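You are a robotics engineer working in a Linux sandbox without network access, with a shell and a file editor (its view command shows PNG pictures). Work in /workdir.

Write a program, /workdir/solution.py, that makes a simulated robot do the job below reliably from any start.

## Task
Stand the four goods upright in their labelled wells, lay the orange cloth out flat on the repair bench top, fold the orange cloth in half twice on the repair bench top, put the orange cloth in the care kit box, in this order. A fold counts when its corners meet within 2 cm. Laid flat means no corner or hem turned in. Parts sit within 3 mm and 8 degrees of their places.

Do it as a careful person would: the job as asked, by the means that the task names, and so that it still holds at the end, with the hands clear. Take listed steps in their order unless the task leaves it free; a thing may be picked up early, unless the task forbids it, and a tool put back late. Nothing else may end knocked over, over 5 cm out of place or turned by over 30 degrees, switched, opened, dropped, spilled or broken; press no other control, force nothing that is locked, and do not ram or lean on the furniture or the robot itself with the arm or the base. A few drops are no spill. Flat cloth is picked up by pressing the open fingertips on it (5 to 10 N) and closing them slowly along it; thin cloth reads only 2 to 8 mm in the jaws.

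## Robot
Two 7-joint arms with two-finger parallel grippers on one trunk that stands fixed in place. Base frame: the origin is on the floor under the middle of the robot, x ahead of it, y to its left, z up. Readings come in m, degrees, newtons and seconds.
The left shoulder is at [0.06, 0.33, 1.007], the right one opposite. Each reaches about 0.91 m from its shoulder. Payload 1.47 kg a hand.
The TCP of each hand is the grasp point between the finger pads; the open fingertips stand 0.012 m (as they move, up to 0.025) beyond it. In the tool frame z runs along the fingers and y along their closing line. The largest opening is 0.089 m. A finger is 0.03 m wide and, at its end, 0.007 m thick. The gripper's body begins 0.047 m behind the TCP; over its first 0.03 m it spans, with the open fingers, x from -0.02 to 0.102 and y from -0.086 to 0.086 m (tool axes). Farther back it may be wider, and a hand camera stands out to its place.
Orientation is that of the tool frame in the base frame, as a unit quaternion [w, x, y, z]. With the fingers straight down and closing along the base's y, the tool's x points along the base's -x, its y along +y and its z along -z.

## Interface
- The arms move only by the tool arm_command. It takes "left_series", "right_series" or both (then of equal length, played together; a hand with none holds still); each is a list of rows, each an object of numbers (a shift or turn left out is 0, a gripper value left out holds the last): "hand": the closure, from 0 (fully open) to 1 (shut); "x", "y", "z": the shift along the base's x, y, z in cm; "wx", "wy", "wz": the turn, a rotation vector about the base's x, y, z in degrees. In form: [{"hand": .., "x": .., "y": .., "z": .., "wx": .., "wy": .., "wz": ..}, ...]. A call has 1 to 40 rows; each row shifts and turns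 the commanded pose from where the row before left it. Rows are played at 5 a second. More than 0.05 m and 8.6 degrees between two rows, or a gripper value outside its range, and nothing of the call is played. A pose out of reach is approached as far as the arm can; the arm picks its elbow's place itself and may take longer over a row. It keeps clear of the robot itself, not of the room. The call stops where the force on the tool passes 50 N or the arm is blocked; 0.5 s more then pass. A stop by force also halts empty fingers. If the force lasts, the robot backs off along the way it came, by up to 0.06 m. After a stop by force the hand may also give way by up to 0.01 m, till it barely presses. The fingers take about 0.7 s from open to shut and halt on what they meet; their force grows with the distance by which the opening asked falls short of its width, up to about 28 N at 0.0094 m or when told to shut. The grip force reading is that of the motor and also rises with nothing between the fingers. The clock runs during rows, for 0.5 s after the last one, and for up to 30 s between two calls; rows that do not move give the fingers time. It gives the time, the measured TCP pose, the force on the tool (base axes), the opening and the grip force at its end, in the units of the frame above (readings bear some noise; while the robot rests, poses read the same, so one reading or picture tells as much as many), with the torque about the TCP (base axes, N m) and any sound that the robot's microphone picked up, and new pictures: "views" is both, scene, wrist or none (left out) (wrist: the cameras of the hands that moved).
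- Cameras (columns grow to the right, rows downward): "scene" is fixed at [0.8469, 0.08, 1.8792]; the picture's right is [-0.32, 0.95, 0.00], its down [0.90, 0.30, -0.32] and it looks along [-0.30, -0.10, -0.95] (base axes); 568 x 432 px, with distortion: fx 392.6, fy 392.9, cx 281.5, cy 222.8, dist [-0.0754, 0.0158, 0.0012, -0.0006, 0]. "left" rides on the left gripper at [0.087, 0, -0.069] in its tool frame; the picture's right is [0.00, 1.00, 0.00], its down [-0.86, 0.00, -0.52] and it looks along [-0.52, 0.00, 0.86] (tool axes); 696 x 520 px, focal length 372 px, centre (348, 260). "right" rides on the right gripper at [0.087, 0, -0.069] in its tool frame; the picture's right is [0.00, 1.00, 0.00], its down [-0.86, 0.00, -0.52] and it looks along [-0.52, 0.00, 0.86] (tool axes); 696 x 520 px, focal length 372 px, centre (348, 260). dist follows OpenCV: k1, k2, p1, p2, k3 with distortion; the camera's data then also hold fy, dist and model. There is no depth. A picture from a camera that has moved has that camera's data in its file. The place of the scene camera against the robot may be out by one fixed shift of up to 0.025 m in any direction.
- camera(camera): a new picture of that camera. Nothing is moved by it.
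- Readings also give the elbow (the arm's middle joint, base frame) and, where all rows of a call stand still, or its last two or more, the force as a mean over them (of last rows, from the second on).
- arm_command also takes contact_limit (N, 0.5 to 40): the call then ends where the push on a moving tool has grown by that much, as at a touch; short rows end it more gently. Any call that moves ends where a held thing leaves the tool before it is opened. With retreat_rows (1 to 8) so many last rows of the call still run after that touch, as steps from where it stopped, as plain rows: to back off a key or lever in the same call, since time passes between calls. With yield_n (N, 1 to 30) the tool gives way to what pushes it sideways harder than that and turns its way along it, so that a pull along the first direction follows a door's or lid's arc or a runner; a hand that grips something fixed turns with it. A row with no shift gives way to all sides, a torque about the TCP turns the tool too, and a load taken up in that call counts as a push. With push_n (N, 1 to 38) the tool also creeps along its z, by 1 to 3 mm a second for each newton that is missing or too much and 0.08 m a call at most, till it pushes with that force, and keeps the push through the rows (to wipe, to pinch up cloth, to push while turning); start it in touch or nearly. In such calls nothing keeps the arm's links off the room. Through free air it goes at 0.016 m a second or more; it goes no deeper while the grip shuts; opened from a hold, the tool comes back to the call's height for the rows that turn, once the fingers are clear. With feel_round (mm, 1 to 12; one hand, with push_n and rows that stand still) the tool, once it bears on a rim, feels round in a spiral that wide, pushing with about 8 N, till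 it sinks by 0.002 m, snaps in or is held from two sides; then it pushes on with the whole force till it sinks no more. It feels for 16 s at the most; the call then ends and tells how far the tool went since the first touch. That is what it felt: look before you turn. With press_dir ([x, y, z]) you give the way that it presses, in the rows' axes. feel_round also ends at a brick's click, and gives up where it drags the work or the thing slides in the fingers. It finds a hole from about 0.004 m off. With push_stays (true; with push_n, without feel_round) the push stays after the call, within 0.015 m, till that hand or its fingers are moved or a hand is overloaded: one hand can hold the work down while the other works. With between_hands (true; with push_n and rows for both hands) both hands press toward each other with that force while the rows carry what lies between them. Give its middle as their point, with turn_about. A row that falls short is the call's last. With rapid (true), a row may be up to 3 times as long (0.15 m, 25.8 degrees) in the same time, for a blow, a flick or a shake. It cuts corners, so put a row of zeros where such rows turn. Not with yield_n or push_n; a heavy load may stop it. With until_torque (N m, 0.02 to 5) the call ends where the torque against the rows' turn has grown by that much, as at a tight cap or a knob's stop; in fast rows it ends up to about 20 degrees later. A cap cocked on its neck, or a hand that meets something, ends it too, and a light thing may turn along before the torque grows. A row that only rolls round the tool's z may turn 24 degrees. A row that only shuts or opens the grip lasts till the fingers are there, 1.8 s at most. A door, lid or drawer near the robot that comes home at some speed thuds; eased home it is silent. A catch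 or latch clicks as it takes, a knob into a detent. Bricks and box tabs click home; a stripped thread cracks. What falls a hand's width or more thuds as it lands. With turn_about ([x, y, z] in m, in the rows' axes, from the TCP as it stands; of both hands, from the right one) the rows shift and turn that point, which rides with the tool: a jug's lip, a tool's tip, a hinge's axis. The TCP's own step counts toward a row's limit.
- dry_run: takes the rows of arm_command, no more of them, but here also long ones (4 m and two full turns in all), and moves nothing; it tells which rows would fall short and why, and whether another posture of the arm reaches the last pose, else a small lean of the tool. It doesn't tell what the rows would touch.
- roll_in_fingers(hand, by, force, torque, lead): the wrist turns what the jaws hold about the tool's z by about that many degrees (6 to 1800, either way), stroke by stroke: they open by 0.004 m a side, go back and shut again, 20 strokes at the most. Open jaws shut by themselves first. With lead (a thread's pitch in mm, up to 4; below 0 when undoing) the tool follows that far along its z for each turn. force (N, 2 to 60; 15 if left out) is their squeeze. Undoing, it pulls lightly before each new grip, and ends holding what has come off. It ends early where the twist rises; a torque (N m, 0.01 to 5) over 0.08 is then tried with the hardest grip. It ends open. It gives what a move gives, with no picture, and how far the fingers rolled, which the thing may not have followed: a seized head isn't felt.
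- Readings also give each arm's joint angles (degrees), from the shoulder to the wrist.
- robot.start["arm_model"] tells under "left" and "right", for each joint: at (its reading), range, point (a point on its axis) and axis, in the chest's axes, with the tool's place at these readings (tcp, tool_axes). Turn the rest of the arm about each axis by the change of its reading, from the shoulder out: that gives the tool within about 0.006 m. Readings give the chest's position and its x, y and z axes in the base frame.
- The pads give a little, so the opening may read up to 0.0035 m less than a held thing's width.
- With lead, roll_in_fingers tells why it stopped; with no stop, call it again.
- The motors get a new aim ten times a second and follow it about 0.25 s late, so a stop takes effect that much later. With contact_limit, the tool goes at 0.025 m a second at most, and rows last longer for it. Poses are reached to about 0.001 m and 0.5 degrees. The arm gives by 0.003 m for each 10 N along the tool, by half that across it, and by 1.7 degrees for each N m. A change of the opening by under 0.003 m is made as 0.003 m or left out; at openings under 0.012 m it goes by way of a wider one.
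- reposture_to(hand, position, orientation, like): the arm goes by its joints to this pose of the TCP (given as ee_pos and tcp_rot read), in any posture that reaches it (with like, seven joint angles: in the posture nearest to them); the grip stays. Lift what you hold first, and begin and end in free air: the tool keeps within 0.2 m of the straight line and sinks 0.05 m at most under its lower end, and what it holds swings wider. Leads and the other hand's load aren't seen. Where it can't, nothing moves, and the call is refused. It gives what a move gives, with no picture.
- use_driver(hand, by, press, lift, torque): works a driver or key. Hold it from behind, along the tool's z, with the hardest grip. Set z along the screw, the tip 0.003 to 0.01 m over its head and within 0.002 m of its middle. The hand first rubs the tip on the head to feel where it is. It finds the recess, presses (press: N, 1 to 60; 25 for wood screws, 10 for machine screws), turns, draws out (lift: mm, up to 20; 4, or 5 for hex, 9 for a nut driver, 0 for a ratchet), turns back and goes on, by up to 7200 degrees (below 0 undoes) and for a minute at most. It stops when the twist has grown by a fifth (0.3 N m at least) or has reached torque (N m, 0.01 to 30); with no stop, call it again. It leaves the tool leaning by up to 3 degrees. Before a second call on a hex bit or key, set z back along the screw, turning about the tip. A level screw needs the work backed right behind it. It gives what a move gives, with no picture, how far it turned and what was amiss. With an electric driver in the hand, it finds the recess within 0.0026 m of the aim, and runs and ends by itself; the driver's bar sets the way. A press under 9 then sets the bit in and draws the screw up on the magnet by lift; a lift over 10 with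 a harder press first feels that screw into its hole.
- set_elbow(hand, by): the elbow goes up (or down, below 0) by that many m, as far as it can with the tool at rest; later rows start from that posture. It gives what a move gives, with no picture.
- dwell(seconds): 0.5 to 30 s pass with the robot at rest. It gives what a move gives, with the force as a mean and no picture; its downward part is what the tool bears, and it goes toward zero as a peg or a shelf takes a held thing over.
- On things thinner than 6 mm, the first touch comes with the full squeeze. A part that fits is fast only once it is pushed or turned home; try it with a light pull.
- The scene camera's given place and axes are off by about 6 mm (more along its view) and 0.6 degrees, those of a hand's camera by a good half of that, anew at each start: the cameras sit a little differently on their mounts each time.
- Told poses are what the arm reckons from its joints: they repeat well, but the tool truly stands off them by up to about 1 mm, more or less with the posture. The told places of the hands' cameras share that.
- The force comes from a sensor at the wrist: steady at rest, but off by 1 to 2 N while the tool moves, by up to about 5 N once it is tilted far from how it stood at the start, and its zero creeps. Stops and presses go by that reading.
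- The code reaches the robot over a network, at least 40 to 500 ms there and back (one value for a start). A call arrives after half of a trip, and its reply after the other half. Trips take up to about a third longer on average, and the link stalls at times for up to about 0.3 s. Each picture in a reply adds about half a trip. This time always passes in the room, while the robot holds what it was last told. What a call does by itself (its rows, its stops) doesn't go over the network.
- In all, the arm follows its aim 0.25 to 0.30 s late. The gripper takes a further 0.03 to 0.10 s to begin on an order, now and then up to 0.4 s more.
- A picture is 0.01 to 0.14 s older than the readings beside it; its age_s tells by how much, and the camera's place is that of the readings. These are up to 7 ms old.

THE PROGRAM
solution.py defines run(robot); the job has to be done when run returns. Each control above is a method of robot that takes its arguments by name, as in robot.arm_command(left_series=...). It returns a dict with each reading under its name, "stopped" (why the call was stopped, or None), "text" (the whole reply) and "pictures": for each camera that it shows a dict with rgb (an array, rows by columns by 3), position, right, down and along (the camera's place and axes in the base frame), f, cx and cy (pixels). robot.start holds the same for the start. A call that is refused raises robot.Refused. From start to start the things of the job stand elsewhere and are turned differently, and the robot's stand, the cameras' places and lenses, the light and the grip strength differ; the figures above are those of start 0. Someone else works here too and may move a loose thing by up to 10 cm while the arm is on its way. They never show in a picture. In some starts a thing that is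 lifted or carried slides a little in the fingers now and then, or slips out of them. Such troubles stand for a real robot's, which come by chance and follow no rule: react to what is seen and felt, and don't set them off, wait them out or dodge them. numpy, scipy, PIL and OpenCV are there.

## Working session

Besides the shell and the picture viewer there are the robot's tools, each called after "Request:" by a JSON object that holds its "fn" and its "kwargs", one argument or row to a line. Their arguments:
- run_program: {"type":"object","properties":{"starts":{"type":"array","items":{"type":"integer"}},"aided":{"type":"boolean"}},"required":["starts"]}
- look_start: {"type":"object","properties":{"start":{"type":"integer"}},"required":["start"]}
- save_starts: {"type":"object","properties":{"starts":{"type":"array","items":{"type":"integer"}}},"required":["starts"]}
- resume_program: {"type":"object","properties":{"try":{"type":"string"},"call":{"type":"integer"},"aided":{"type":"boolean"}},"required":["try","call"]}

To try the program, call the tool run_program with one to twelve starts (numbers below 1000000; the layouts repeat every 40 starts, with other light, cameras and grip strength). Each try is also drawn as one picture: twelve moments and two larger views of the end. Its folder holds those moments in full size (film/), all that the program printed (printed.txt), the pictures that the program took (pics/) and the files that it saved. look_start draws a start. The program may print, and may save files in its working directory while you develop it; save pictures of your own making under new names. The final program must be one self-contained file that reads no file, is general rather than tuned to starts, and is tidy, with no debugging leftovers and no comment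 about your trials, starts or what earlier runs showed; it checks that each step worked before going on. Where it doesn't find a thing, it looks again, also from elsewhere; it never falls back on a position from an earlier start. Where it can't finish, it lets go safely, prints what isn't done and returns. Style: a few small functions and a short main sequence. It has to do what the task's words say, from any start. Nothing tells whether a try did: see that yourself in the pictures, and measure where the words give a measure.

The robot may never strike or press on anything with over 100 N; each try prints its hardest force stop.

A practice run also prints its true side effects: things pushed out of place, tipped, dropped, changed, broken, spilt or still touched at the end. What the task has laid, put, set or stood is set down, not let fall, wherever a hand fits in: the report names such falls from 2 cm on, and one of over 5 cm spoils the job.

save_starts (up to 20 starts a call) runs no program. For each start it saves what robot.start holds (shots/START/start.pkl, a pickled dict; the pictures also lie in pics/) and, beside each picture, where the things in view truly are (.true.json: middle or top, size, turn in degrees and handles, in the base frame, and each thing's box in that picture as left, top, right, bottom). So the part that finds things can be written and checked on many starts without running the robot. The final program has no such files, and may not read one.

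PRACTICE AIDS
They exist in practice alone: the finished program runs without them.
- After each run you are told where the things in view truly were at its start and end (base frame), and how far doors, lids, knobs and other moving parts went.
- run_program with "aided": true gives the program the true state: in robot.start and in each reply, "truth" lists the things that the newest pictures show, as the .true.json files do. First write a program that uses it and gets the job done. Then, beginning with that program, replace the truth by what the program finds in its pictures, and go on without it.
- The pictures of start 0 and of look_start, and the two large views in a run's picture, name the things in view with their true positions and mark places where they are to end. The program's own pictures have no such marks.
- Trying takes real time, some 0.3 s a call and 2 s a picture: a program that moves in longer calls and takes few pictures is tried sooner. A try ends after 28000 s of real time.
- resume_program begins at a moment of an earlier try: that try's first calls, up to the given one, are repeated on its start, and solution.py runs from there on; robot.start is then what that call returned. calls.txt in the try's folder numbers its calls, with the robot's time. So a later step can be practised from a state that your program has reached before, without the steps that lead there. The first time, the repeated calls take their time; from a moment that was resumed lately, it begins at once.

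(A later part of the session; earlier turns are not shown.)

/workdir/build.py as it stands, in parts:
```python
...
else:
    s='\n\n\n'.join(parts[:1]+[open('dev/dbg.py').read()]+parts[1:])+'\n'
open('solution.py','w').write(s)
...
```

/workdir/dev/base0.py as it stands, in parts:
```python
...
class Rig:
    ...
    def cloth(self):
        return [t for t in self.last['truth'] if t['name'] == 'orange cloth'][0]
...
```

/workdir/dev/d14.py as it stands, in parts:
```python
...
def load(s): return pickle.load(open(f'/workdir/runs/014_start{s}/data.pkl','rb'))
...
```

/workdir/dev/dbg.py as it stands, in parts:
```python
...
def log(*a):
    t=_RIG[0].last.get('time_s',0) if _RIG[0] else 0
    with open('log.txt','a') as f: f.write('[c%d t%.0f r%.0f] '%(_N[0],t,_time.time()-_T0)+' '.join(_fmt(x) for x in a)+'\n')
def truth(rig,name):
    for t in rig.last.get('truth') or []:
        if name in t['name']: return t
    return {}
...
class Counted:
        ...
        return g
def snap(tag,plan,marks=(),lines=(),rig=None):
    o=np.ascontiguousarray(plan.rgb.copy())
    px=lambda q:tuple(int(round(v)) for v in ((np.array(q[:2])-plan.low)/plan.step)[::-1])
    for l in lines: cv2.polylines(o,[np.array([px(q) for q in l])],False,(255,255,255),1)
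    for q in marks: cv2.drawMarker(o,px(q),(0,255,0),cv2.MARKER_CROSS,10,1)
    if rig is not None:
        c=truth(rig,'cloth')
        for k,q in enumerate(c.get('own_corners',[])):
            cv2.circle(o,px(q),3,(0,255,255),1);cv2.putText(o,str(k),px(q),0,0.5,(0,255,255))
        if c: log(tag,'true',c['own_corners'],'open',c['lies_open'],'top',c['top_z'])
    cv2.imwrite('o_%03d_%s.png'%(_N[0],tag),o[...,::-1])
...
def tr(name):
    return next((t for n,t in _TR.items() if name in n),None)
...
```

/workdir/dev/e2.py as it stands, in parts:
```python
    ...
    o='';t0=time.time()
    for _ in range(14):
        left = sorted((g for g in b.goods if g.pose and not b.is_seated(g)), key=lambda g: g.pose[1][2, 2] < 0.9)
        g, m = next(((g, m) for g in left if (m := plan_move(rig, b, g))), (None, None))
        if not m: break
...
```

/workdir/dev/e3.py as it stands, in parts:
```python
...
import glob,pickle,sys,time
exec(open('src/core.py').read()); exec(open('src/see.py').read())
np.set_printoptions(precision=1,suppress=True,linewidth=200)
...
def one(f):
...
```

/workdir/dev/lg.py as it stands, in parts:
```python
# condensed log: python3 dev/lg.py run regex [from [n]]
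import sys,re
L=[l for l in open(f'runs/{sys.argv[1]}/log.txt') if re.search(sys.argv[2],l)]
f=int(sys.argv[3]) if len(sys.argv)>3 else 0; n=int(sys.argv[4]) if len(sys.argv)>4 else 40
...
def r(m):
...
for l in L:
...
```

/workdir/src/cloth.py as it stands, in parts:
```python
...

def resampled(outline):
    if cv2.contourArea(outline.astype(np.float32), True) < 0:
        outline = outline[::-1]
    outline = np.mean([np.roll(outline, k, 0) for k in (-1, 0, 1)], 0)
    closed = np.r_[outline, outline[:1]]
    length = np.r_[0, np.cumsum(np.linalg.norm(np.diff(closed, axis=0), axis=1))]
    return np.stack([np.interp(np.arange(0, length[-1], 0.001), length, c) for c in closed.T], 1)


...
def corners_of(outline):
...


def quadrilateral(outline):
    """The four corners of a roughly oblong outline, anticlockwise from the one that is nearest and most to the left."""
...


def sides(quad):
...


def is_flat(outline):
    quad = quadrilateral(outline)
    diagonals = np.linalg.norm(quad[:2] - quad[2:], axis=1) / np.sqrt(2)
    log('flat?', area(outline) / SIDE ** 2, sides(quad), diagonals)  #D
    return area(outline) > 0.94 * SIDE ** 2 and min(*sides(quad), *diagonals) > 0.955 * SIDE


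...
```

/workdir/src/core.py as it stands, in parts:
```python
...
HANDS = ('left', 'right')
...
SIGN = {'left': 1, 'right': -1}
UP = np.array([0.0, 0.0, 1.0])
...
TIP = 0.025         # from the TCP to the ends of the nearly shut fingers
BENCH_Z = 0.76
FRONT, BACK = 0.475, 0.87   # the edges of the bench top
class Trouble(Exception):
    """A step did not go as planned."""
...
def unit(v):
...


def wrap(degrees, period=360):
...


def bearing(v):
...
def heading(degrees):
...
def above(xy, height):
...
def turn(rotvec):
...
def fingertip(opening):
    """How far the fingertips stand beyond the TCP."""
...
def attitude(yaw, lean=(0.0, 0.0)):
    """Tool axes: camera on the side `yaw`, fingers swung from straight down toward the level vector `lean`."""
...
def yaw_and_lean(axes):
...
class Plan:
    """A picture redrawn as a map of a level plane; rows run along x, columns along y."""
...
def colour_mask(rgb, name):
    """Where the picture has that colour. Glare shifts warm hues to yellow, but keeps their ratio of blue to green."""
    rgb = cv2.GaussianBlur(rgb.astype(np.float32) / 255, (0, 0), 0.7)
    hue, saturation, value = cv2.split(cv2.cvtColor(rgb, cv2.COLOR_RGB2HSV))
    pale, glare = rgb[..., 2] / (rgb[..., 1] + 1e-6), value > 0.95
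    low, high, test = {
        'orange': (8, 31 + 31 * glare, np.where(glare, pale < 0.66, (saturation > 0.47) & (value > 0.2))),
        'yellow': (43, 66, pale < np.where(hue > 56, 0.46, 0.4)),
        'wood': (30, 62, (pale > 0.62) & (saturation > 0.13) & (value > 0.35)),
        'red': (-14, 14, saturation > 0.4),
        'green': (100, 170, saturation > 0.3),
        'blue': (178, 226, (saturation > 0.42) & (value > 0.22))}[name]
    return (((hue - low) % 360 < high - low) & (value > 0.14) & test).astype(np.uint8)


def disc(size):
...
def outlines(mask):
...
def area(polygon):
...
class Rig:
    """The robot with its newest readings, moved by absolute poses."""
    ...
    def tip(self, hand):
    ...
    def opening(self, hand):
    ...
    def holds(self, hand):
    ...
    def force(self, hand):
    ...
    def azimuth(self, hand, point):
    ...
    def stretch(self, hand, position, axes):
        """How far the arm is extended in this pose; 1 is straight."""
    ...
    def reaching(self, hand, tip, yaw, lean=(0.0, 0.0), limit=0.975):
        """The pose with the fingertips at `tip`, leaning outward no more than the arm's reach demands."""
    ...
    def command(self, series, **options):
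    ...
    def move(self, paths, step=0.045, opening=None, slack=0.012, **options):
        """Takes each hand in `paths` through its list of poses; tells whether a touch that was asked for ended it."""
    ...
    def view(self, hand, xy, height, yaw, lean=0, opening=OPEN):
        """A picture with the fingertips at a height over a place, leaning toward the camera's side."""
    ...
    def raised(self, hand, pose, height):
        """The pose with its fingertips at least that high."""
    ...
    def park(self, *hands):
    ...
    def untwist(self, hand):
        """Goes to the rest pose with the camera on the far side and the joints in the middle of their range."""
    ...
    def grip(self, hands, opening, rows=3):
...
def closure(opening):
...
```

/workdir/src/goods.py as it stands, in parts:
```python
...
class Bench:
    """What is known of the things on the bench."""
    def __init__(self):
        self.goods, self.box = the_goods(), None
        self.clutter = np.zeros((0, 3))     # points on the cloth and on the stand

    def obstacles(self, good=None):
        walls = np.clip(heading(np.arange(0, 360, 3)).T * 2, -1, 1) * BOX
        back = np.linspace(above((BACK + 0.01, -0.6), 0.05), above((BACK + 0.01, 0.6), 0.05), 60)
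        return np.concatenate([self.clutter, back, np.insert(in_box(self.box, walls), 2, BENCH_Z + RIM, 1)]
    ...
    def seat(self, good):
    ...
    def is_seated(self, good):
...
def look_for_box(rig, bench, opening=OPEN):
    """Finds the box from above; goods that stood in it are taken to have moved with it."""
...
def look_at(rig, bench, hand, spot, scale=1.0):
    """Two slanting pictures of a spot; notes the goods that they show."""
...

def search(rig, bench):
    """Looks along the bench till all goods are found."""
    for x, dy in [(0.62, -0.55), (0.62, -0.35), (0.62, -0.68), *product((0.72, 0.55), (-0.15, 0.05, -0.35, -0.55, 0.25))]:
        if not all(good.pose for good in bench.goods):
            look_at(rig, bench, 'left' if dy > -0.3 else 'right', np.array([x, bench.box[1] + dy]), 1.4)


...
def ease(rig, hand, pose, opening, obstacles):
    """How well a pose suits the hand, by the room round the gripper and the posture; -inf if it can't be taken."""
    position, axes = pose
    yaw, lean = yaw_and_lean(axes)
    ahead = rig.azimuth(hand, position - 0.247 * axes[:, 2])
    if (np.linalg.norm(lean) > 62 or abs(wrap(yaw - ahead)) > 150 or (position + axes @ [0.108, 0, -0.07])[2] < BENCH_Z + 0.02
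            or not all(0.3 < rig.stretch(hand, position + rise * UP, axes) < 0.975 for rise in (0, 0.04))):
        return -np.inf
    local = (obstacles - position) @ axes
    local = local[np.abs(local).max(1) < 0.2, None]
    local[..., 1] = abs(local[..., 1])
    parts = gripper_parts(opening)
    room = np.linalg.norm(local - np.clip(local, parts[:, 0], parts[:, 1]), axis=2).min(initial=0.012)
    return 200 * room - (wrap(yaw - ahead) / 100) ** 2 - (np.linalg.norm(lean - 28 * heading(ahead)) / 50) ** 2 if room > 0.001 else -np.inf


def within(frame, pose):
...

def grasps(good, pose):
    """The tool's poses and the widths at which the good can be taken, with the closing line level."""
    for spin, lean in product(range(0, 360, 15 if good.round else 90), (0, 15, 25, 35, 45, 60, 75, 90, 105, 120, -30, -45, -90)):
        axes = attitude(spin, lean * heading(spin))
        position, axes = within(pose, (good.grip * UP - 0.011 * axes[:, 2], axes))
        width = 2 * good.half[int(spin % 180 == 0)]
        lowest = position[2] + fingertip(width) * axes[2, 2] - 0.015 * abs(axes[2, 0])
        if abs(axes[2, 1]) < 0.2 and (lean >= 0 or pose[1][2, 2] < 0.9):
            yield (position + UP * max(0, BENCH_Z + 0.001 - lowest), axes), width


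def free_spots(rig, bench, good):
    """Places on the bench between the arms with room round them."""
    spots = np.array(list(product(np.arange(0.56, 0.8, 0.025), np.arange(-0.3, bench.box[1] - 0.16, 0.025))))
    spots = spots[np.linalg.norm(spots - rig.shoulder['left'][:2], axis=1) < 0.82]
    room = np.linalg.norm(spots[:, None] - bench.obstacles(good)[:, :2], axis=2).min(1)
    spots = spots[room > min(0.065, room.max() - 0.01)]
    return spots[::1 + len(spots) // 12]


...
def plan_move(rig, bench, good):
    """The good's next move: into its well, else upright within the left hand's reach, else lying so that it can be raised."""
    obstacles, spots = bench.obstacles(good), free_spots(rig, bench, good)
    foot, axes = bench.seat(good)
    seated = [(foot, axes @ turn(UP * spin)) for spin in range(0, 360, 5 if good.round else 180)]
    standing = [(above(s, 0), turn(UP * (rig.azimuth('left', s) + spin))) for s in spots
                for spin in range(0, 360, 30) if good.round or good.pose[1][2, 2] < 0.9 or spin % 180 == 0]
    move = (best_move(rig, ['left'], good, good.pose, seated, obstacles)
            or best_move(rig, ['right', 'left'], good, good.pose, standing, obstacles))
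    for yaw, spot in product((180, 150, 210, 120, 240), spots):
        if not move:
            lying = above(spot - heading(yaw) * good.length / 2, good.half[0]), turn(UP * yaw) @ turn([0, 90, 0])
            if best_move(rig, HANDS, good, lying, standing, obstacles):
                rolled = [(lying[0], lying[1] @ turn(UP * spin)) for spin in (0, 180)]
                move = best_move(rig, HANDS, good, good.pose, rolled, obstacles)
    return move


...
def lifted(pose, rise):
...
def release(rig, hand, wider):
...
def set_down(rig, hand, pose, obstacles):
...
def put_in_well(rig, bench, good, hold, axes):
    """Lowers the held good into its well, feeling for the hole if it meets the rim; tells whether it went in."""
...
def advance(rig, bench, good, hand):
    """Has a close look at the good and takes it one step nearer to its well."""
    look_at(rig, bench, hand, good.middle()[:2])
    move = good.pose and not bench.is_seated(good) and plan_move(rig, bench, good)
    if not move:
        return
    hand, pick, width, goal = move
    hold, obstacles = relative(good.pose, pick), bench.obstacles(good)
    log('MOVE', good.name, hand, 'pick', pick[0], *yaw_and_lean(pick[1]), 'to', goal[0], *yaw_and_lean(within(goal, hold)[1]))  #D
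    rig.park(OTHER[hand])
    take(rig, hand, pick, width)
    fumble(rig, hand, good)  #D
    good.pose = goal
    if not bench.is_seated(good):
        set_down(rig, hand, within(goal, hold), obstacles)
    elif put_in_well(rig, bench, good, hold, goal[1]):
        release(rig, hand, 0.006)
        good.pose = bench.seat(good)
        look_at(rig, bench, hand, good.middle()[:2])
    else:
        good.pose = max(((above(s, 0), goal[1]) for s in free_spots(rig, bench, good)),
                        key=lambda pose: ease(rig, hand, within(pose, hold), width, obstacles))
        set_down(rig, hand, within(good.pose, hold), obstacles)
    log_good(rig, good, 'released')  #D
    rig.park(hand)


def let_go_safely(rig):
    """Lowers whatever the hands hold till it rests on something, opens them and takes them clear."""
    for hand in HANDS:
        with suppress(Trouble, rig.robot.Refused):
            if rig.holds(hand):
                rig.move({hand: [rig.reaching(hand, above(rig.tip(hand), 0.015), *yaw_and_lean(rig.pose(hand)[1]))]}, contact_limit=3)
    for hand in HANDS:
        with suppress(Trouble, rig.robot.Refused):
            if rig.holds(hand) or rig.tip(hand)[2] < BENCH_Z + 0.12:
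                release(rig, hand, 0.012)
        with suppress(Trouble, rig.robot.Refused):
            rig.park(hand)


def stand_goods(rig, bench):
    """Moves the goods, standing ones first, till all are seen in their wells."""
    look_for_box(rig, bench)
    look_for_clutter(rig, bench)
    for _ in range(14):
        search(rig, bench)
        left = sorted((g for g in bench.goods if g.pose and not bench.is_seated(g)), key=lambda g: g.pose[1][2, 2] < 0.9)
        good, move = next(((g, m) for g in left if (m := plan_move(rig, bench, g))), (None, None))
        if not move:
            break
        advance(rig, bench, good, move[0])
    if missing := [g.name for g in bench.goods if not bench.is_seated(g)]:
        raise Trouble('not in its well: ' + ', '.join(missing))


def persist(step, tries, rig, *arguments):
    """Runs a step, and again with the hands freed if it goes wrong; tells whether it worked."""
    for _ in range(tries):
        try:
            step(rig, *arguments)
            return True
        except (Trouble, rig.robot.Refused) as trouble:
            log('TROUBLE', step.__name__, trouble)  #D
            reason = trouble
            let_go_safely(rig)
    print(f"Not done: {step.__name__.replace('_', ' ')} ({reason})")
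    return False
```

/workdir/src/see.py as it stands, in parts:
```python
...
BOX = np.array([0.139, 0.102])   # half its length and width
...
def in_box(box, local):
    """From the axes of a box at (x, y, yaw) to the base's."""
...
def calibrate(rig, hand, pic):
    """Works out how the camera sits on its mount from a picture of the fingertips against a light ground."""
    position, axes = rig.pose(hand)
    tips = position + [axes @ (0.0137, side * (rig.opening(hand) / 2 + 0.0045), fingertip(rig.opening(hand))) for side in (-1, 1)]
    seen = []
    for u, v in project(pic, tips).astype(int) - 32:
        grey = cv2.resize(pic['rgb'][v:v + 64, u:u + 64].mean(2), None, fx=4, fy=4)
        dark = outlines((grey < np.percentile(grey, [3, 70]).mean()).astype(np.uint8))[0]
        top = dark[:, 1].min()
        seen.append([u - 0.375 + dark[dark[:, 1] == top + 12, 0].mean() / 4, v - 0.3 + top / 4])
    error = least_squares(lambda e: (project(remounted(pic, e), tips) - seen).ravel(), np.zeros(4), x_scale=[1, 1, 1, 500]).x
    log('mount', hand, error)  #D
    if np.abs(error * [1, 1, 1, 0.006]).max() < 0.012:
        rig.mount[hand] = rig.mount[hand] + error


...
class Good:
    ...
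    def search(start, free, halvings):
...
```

View /workdir/v/m.png

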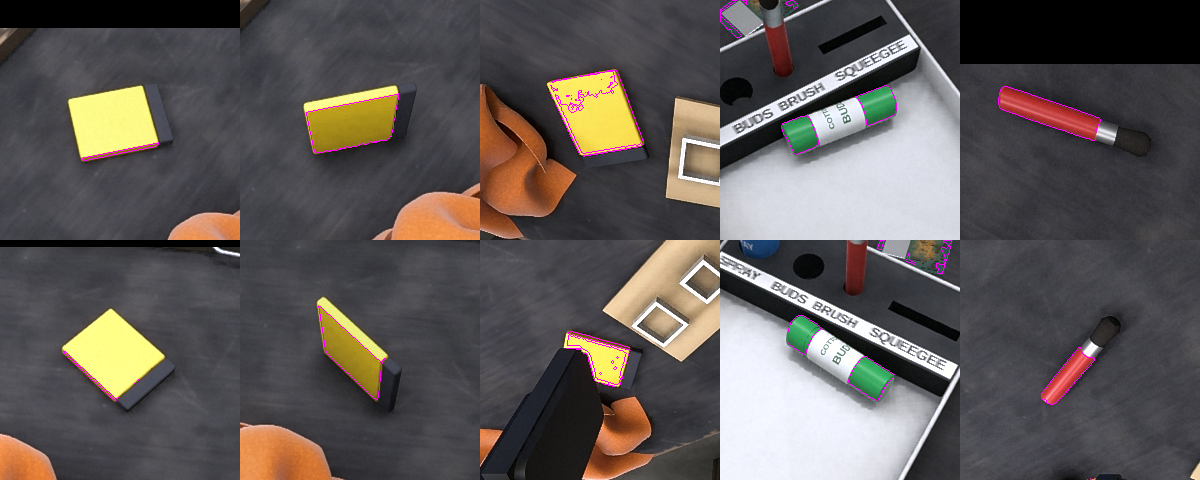

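```bash
cd /workdir && python3 - <<'E'
s=open('src/core.py').read()
s=s.replace("""    pale, glare = rgb[..., 2] / (rgb[..., 1] + 1e-6), value > 0.95
""","""    pale, glare = rgb[..., 2] / (rgb[..., 1] + 1e-6), value > 0.95
    amid_orange = cv2.blur(np.float32((abs(hue - 22) < 14) & (saturation > 0.47)), (61, 61)) > 0.05
""").replace("pale < np.where(hue > 56, 0.46, 0.4))","pale < np.where(amid_orange, 0.4, 0.58))")
open('src/core.py','w').write(s)
s=open('src/see.py').read()
s=s.replace("[1, 1, 1, 0.006]).max() < 0.012","[1, 1, 1, 0.01]).max() < 0.025")
open('src/see.py','w').write(s)
s=open('src/goods.py').read()
a=s.index("def grasps("); b=s.index("def free_spots(")
s=s[:a]+'''def grasps(good, pose):
    """The tool's poses and the widths at which the good can be taken, with the closing line about level."""
    lying = pose[1][2, 2] < 0.9
    for spin, lean in product(range(0, 360, 15 if good.round else 90), (0, 15, 25, 35, 45, 60, 75, 90, 105, 120, -30, -45, -90)):
        axes = attitude(spin, lean * heading(spin))
        position, axes = within(pose, (good.grip * UP - 0.011 * axes[:, 2], axes))
        width = 2 * good.half[int(spin % 180 == 0)]
        lowest = position[2] + fingertip(width) * axes[2, 2] - abs(axes[2, :2]) @ (0.015, width / 2 + 0.015)
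        if abs(axes[2, 1]) < 0.3 and (lean >= 0 or lying):
            yield (position + UP * max(0, BENCH_Z + 0.001 - lowest), axes), width


'''+s[b:]
s=s.replace("""    return 200 * room - (wrap(yaw - ahead) / 100) ** 2 - (np.linalg.norm(lean - 28 * heading(ahead)) / 50) ** 2 if room > 0.001 else -np.inf
""","""    strain = (wrap(yaw - ahead) / 100) ** 2 + (np.linalg.norm(lean - 28 * heading(ahead)) / 50) ** 2 + 10 * abs(axes[2, 1])
    return 200 * room - strain if room > 0.001 else -np.inf
""")
s=s.replace('''    good.pose = goal
    if not bench.is_seated(good):
        set_down(rig, hand, within(goal, hold), obstacles)
    elif put_in_well(rig, bench, good, hold, goal[1]):
        release(rig, hand, 0.006)
        good.pose = bench.seat(good)
        look_at(rig, bench, hand, good.middle()[:2])
    else:
        good.pose = max(((above(s, 0), goal[1]) for s in free_spots(rig, bench, good)),
                        key=lambda pose: ease(rig, hand, within(pose, hold), width, obstacles))
        set_down(rig, hand, within(good.pose, hold), obstacles)
''','''    good.pose, to_well = None, np.allclose(goal[0], bench.seat(good)[0])
    if to_well and put_in_well(rig, bench, good, hold, goal[1]):
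        release(rig, hand, 0.006)
        good.pose = bench.seat(good)
        look_at(rig, bench, hand, good.middle()[:2])
    else:
        if to_well:
            goal = max(((above(s, 0), goal[1]) for s in free_spots(rig, bench, good)),
                       key=lambda pose: ease(rig, hand, within(pose, hold), width, obstacles))
        set_down(rig, hand, within(goal, hold), obstacles)
        good.pose = goal
''')
s=s.replace('''    for _ in range(14):
        search(rig, bench)
''','''    search(rig, bench)
    for _ in range(12):
''').replace('''        if not move:
            break
        advance(rig, bench, good, move[0])
''','''        if not move:
            bench.clutter[:, 2] = BENCH_Z - 0.01    # no room: let the fingers brush the cloth
            continue
        advance(rig, bench, good, move[0])
        if not good.pose:
            search(rig, bench)
''')
a=s.index("def let_go_safely"); b=s.index("def stand_goods"); c=s.index("def persist")
open('src/main.py','w').write('# ---------------------------------------------------------------- the job\n\n'+s[a:b]+s[c:])
s=s[:a]+s[b:c].rstrip()+'\n'
s=s.replace('''        self.clutter = np.zeros((0, 3))     # points on the cloth and on the stand
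''','''        self.clutter = np.zeros((0, 3))     # points on the cloth and on the stand
        self.stand_home = None              # (x, y, yaw) where the stand belongs
        self.lane = 0.0                     # y of the middle of the free part of the bench
        self.folds = None                   # how often the cloth is folded; None till it has lain flat
''')
open('src/goods.py','w').write(s)

s=open('src/cloth.py').read()
a=s.index("def resampled"); b=s.index("def is_flat")
s='''# ---------------------------------------------------------------- the stand

def look_for_stand(rig, bench):
    """The (x, y, yaw) of the empty stand's small middle holder; the yaw points to the board's right or far end."""
    for dy in (-0.53, -0.65, -0.4):
        plan = Plan(rig.view('right', (0.62, bench.box[1] + dy), 0.3, 0, 28), (FRONT + 0.01, -0.75), (BACK - 0.02, 0.2), 0.006, 0.002)
        mask = cv2.morphologyEx(cv2.morphologyEx(colour_mask(plan.rgb, 'wood'), cv2.MORPH_OPEN, disc(3)), cv2.MORPH_CLOSE, disc(7))
        for outline in outlines(mask)[:3]:
            corners = cv2.boxPoints(cv2.minAreaRect(np.float32(plan.place(outline))))
            short, long = sorted(np.diff(corners[:3], axis=0), key=np.linalg.norm)
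            log('stand', corners.mean(0), np.linalg.norm([short, long], axis=1), bearing(long), (tr('stand') or {}).get('centre'))  #D
            if np.allclose(np.linalg.norm([short, long], axis=1), (0.09, 0.25), atol=0.015):
                yaw = wrap(bearing(long) + 50, 180) - 50
                return np.r_[corners.mean(0) + 0.018 * heading(yaw), yaw]
    raise Trouble('the stand is not in view')


def move_stand(rig, start, end):
    def pose(place, height):
        return fingertip_pose(rig, 'right', place[:2], height, place[2]) or rig.reaching('right', above(place, height), place[2])
    rig.move({'right': [pose(start, 0.04)]}, opening=0.06)
    rig.move({'right': [pose(start, 0.009)]}, contact_limit=5)
    rig.grip(['right'], 0, 2)
    log('stand grip', rig.opening('right'), rig.tip('right'))  #D
    if not 0.01 < rig.opening('right') < 0.045:
        raise Trouble('the fingers missed the stand')
    rig.move({'right': [pose(start, 0.014), pose(end, 0.014)]}, step=0.015)
    rig.move({'right': [pose(end, 0.008)]}, contact_limit=4)
    release(rig, 'right', 0.03)


def move_stand_aside(rig, bench):
    """Turns the stand end-on within the length of bench that it took up, to make room for the cloth."""
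    place = look_for_stand(rig, bench)
    if bench.stand_home is None or abs(place[2] - bench.stand_home[2]) < 5:
        bench.stand_home = place
    aside = bench.stand_home[1] - 0.06
    move_stand(rig, place, (0.66, aside, 0))
    low, high = aside + 0.045 + 0.22, bench.box[1] - BOX[1] - 0.22
    bench.lane = np.clip(0, low, high) if low < high else (low + high) / 2


def put_stand_back(rig, bench):
    move_stand(rig, look_for_stand(rig, bench), bench.stand_home)
    if not np.allclose(look_for_stand(rig, bench), bench.stand_home, 0, (0.02, 0.02, 10)):
        raise Trouble('the stand is not in its place')


# ---------------------------------------------------------------- seeing the cloth

SIDE = 0.29         # side of the square cloth
NEAR = FRONT + 0.03     # where its near edge is laid
INSET = 0.02        # from the cloth's edge to the middle of a pinch


def look_at_cloth(rig, bench):
    """The cloth's outline on the bench as seen from straight above: anticlockwise, a point a mm."""
    spots = [bench.lane, bench.box[1], bench.lane - 0.25]
    for count, y in enumerate(spots):
        plan = Plan(rig.view('left' if y > 0 else 'right', (0.61, y), 0.36, 0, 28), (0.4, y - 0.35), (0.93, y + 0.35), 0.002)
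        mask = cv2.morphologyEx(colour_mask(plan.rgb, 'orange'), cv2.MORPH_CLOSE, disc(5))
        found = [o for o in outlines(cv2.morphologyEx(mask, cv2.MORPH_OPEN, disc(3))) if plan.place(o.mean(0))[0] < BACK]
        if found and area(found[0]) > 3000:
            outline = resampled(plan.place(found[0]))
            if abs(outline[:, 1] - y).max() < 0.2 or abs(outline[:, 1].mean() - y) < 0.04 or count > 3:
                snap('cloth', plan, [c.point for c in corners_of(outline) if c.score > 0.01], [], rig, outline)  #D
                return outline
            spots.insert(count + 1, outline[:, 1].mean())
    raise Trouble('the cloth is not in view')


'''+s[a:b]+'''def has_shape(outline, folds):
    """Whether the outline is that of the flat cloth folded so often."""
    quad = quadrilateral(outline)
    size = SIDE * np.array([[1, 1], [1, 0.5], [0.5, 0.5]][folds])
    excess = np.r_[sides(quad) - np.tile(size, 2), np.linalg.norm(quad[:2] - quad[2:], axis=1) - np.linalg.norm(size)]
    log('shape', folds, area(outline) / size.prod(), np.round(1000 * excess))  #D
    if folds == 0:
        return area(outline) > 0.95 * size.prod() and excess.min() > -0.016
    return 0.85 < area(outline) / size.prod() < 1.25 and abs(excess).max() < 0.03


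# ---------------------------------------------------------------- pinching the cloth

def fingertip_pose(rig, hand, spot, height, yaw):
    """Both fingertips at one height over `spot`: if the reach demands a lean, it is about their closing line."""
    way = heading(yaw) * np.sign(heading(yaw) @ heading(rig.azimuth(hand, spot)))
    for lean in range(33):
        axes = attitude(yaw, lean * way)
        position = above(spot, height + 0.014 * np.sin(np.radians(lean))) - TIP * axes[:, 2]
        if rig.stretch(hand, position, axes) < 0.985:
            return position, axes
    return None


def pinch(rig, grips, inset=INSET, sweep=0.0):
    """Each hand presses its open fingertips down across the edge at its (point, inward, yaw) and shuts them.

    With `sweep` it moves inward meanwhile, so that the inner finger holds the layers still."""
    poses = {h: fingertip_pose(rig, h, point + inset * inward, -0.001, yaw) for h, (point, inward, yaw) in grips.items()}
    if not all(poses.values()):
        raise Trouble('the cloth is out of reach')
    rig.park(*(h for h in HANDS if h not in grips and not rig.holds(h)))
    rig.move({h: [rig.raised(h, pose, 0.1), lifted(pose, 0.035)] for h, pose in poses.items()}, opening=0.06)
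    rig.move({h: [pose] for h, pose in poses.items()}, contact_limit=8)
    rig.command({h: [{}] * 3 + [{'hand': closure(width), 'wz': 0.3 * (-1) ** k, 'x': 20 * sweep * inward[0], 'y': 20 * sweep * inward[1]}
                                for k, width in enumerate((0.048, 0.036, 0.024, 0.012, 0))]
                 for h, (_, inward, _) in grips.items()}, push_n=6)
    for h in grips: log('pinch', h, grips[h][0], grips[h][2], np.linalg.norm(yaw_and_lean(poses[h][1])[1]), 'z', rig.tip(h)[2] - BENCH_Z, 'o', rig.opening(h), rig.force(h)[2])  #D
    return [h for h in grips if not 0.001 < rig.opening(h) < 0.022]


def take_cloth(rig, grips, inset=INSET, sweep=0.0):
    missed = pinch(rig, grips, inset, sweep)
    if missed:
        let_go(rig, missed, 0.04)
        if pinch(rig, {h: grips[h] for h in missed}, inset + 0.008, sweep):
            raise Trouble('the fingers do not catch the cloth')


def let_go(rig, hands, rise=0.1, width=0.05):
    rig.grip(hands, width)
    rig.move({h: [rig.reaching(h, rig.tip(h) + rise * UP, *yaw_and_lean(rig.pose(h)[1]))] for h in hands}, step=0.03)


# ---------------------------------------------------------------- laying the cloth flat

def is_free(bench, point):
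    return FRONT + 0.005 < point[0] < BACK - 0.02 and -0.2 < point[1] - bench.lane and point[1] < bench.box[1] - BOX[1] - 0.022


def corner_grip(rig, hand, corner, twist=0.0):
    """(point, inward, yaw) of a pinch along the corner's bisector that leaves the wrist room for `twist`."""
    liked = rig.azimuth(hand, corner.point) + 35 * SIGN[hand]
    for askew in (0, 15, -15, 30, -30, 45, -45):
        yaw = liked + wrap(bearing(corner.inward) + 90 + askew + twist / 2 - liked, 180) - twist / 2
        if fingertip_pose(rig, hand, corner.point, 0.01, yaw):
            return corner.point, corner.inward, yaw
    return None


def choose_pair(rig, bench, outline):
    """The two most corner-like points to lift the cloth by: each hand's grip, and the yaw in which it lays it down."""
    choices = []
    for left, right in product([c for c in corners_of(outline) if is_free(bench, c.point)], repeat=2):
        span = left.point - right.point
        gap, skew = np.linalg.norm(span), wrap(bearing(span) - 90)
        if gap < 0.12 or abs(skew) > 80:
            continue
        body = skew + 180 * ((outline.mean(0) - left.point) @ heading(skew) < 0)
        joined = any(n > 0.7 * gap and unit(end - a.point) @ unit(b.point - a.point) > 0.97
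                     for a, b in ((left, right), (right, left)) if a.score > 0.05 for n, end in zip(a.lengths, a.ends))
        score = left.score + right.score + 0.04 * joined + 0.1 * min(gap, 0.25) - 0.06 * (gap > 1.1 * SIDE) - 1e-4 * abs(skew)
        twists = {h: -skew - wrap(bearing(c.inward) - body) - 45 * SIGN[h] for h, c in zip(HANDS, (left, right))}
        grips = {h: corner_grip(rig, h, c, twists[h]) for h, c in zip(HANDS, (left, right))}
        if all(grips.values()):
            choices.append((score, grips, {h: np.clip(grips[h][2] + twists[h], -130, 130) for h in HANDS}))
    return max(choices, key=lambda c: c[0])[1:] if choices else None


def both(rig, middle, gap, height, yaws):
    return {h: rig.reaching(h, above(np.add(middle, (0, SIGN[h] * gap / 2)), height), yaws[h]) for h in HANDS}


def through(stages):
    return {h: [stage[h] for stage in stages] for h in stages[0]}


def pull_taut(rig, middle, height, gap, yaws):
    """Parts the hands till the cloth between them begins to pull; returns their distance."""
    slack = np.inf
    while True:
        rig.move(through([both(rig, middle, gap, height, yaws)]), step=0.03)
        if not all(map(rig.holds, HANDS)):
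            raise Trouble('the cloth slipped out')
        pull = (rig.force('right')[1] - rig.force('left')[1]) / 2
        slack = min(slack + 0.1, pull)
        if pull - slack > 0.7 or gap > 1.35 * SIDE:
            log('taut', gap, pull - slack, rig.opening('left'), rig.opening('right'))  #D
            return gap - min(0.012, (pull - slack) / 300)
        gap += 0.012 if abs(gap - 0.87 * SIDE) < 0.03 else 0.02


def spread(rig, bench, grips, yaws):
    """Lifts the cloth by two points, pulls it taut between them and trails it onto the bench toward the robot."""
    take_cloth(rig, grips)
    gap, middle = min(0.9 * np.linalg.norm(rig.tip('left') - rig.tip('right')), 0.78 * SIDE), (0.68, bench.lane)
    rig.move(through([{h: rig.raised(h, rig.pose(h), 0.08) for h in HANDS}, both(rig, middle, gap, SIDE + 0.02, yaws)]), step=0.035)
    gap = pull_taut(rig, middle, SIDE + 0.02, gap, yaws)
    drop = SIDE if gap < 1.1 * SIDE else 0.8 * SIDE
    way = [(drop + 0.04, drop + 0.01), (0.11, 0.075), (0.05, 0.03), (0.03, 0.018)]
    stages = [both(rig, (NEAR + x, bench.lane), gap, height, yaws) for x, height in way]
    rig.move(through(stages[:1]), step=0.02)
    rig.move(through(stages[1:]), step=0.025)
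    let_go(rig, HANDS)


def drag_out(rig, bench, outline):
    """Lifts the cloth by one point and trails it along the middle of the free part of the bench."""
    hand = 'left' if outline[:, 1].mean() > 0 else 'right'
    corners = sorted((c for c in corners_of(outline) if is_free(bench, c.point)), key=lambda c: -c.score)
    anywhere = outline.mean(0), np.zeros(2), rig.azimuth(hand, outline.mean(0))
    take_cloth(rig, {hand: next(filter(None, (corner_grip(rig, hand, c) for c in corners)), anywhere)})
    way = [(rig.tip(hand), 0.4), ((0.62, bench.lane - 0.17 * SIGN[hand]), 0.4), ((0.62, bench.lane + 0.14 * SIGN[hand]), 0.02)]
    rig.move({hand: [rig.reaching(hand, above(xy, height), rig.yaw(hand)) for xy, height in way]}, step=0.03)
    let_go(rig, [hand])


def lay_flat(rig, bench, outline):
    if pair := choose_pair(rig, bench, outline):
        spread(rig, bench, *pair)
    else:
        drag_out(rig, bench, outline)


# ---------------------------------------------------------------- folding and packing the cloth

def swing_over(rig, ends):
    """Each hand takes what it holds over an arch to its (place, yaw) and lets go."""
    paths = {}
    for hand, (end, yaw) in ends.items():
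        start, first = rig.tip(hand)[:2], rig.yaw(hand)
        paths[hand] = [rig.reaching(hand, above(start + part * (end - start), height), first + part * (yaw - first))
                       for part, height in ((0.1, 0.035), (0.4, 0.095), (0.6, 0.095), (0.92, 0.04), (1, 0.016))]
    rig.move(paths, step=0.02)
    log_cloth(rig, 'landed', ends)  #D
    let_go(rig, list(ends))
    log_cloth(rig, 'free', ends)  #D


def fold_once(rig, bench, outline):
    """Both hands lay the far corners on the near ones."""
    quad = quadrilateral(outline)
    inward = [unit(quad.mean(0) - q) for q in quad]
    grips = {h: (quad[k], inward[k], bearing(inward[k]) + 90 * SIGN[h]) for h, k in zip(HANDS, (3, 2))}
    log_cloth(rig, 'before', grips)  #D
    take_cloth(rig, grips, sweep=P['sweep1'])
    log_cloth(rig, 'pinched', grips)  #D
    swing_over(rig, {h: (quad[k] + 0.03 * inward[k], rig.yaw(h) - 90 * SIGN[h]) for k, h in enumerate(HANDS)})


def fold_again(rig, bench, outline):
    """One hand lays the left end on the right one."""
    quad = quadrilateral(outline)
    start, end = 0.6 * quad[:2] + 0.4 * quad[:1:-1]
    hand, way = 'left' if quad.mean(0)[1] > 0 else 'right', unit(end - start)
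    log_cloth(rig, 'before', [hand])  #D
    take_cloth(rig, {hand: (start, way, bearing(way) + 90)}, P['inset2'], P['sweep2'])
    log_cloth(rig, 'pinched', [hand])  #D
    swing_over(rig, {hand: (end - (0.02 + P['inset2']) * way, rig.yaw(hand))})


def pack(rig, bench, outline):
    """The left hand takes the folded cloth by its spine, which faces the box, and trails it in."""
    quad = quadrilateral(outline)
    spine = (quad[0] + quad[3]) / 2
    way = unit(quad.mean(0) - spine)
    look_for_box(rig, bench)
    log_cloth(rig, 'before', ['left'])  #D
    take_cloth(rig, {'left': (spine, way, bearing(way) + 90)}, P['inset3'], P['sweep3'])
    log_cloth(rig, 'pinched', ['left'])  #D
    path = [(rig.tip('left')[:2], 0.03), (in_box(bench.box, (-0.035, -0.11)), P['high']),
            (in_box(bench.box, (-0.035, -0.04)), P['high']), (in_box(bench.box, (-0.035, 0.05)), 0.03)]
    rig.move({'left': [rig.reaching('left', above(xy, height), bench.box[2]) for xy, height in path]}, step=0.015)
    log_cloth(rig, 'landed', ['left'])  #D
    let_go(rig, ['left'], width=0.04)
    log_cloth(rig, 'free', ['left'])  #D


def is_packed(bench, outline):
    local = (outline - bench.box[:2]) @ turn(UP * bench.box[2])[:2, :2]
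    return np.abs(local - (-0.035, 0)).max() < 0.103


def fold_and_pack_cloth(rig, bench):
    """Looks at the cloth after every move and goes on from what it sees; a bad fold is spread out again."""
    folded = False
    for _ in range(P['moves']):
        P['left'] -= 1  #D
        if P['left'] < 0: return  #D
        outline = look_at_cloth(rig, bench)
        possible = [0] if bench.folds is None else [bench.folds + folded, bench.folds, 0]
        bench.folds = next((n for n in possible if has_shape(outline, n)), None)
        if bench.folds == 2 and is_packed(bench, outline):
            return
        if P['stop'] and bench.folds is None and len(possible) > 1: return  #D
        {None: lay_flat, 0: fold_once, 1: fold_again, 2: pack}[bench.folds](rig, bench, outline)
        folded = bench.folds in (0, 1)
    raise Trouble('the cloth does not come right')
'''
open('src/cloth.py','w').write(s)
s=open('dev/dbg.py').read()
s=s.replace("def snap(tag,plan,marks=(),lines=(),rig=None):","def snap(tag,plan,marks=(),lines=(),rig=None,outline=None):")
s=s.replace("""        if c: log(tag,'true',c['own_corners'],'open',c['lies_open'],'top',c['top_z'])""","""        if c: log(tag,'true',mm(c['own_corners']),'open',c['lies_open'],'top',c['top_z'])
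        _pickle.dump(dict(outline=outline,truth=c,low=plan.low,rgb=cv2.imencode('.png',plan.rgb)[1]),open('o_%03d.pkl'%_N[0],'wb'))""")
s+='''def mm(a):
    a=np.array(a,float).reshape(-1,3)-[0,0,BENCH_Z]
    return ' '.join('%d,%d,%d'%tuple(np.round(1000*p)) for p in a)
def log_cloth(rig,tag,hands):
    c=truth(rig,'cloth')
    if c: log(tag,mm(c['own_corners']),'| tips',mm([rig.tip(h) for h in hands]),'o',*[rig.opening(h) for h in hands])
P=dict(sweep1=0,sweep2=0.03,inset2=0.012,sweep3=0.03,inset3=0.012,high=0.1,moves=14,left=9,stop=True)
import os
START=int(os.getcwd().split('start')[-1].split('_')[0]) if 'start' in os.getcwd() else 0
'''
open('dev/dbg.py','w').write(s)
E
cat > dev/t1.py <<'E'
def run(robot):
    rig, bench = Rig(Counted(robot)), Bench()
    v=START//40%2
    P.update([dict(),dict(sweep1=0.015,sweep2=0.0,sweep3=0.015,high=0.14)][v])
    try:
        for h in HANDS: rig.untwist(h)
        persist(check_cameras, 2, rig, bench)
        bench.lane = bench.box[1] - 0.102 - 0.185
        persist(fold_and_pack_cloth, 6, rig, bench)
        rig.park(*HANDS)
    except Exception as e:
        import traceback; log(traceback.format_exc()[-700:])
E
cat > b.sh <<'E'
#!/bin/sh
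cd /workdir && python3 build.py src/core.py src/see.py src/goods.py src/cloth.py src/main.py "$@"
E
chmod +x b.sh; ./b.sh dev/t1.py; python3 dev/e2.py | tr '|' '\n' | grep -c OK; python3 - <<'E'
import json,numpy as np
for s in range(40):
    L=[v for v in json.load(open(f'/workdir/shots/{s}/pics/000_scene.true.json')).values() if isinstance(v,list)][0]
    get=lambda n:[t for t in L if n in t['name']][0]
    by=get('kit')['top'][1]; br=get('brush'); e=br['centre'][1]+0.143*abs(np.sin(np.radians(br['yaw'])))+0.045*abs(np.cos(np.radians(br['yaw'])))
    e=max(e,get('spray')['centre'][1]+0.05,get('tube')['centre'][1]+0.05)
    if by-0.102-e>0.335: print(s,by,round(by-0.102-e,3),end=' | ')
E
```

```text
40
7 0.28 0.347 | 9 0.28 0.345 | 10 0.28 0.34 | 15 0.23 0.339 | 24 0.23 0.367 | 27 0.28 0.378 | 30 0.28 0.369 | 32 0.33 0.35 | 
```

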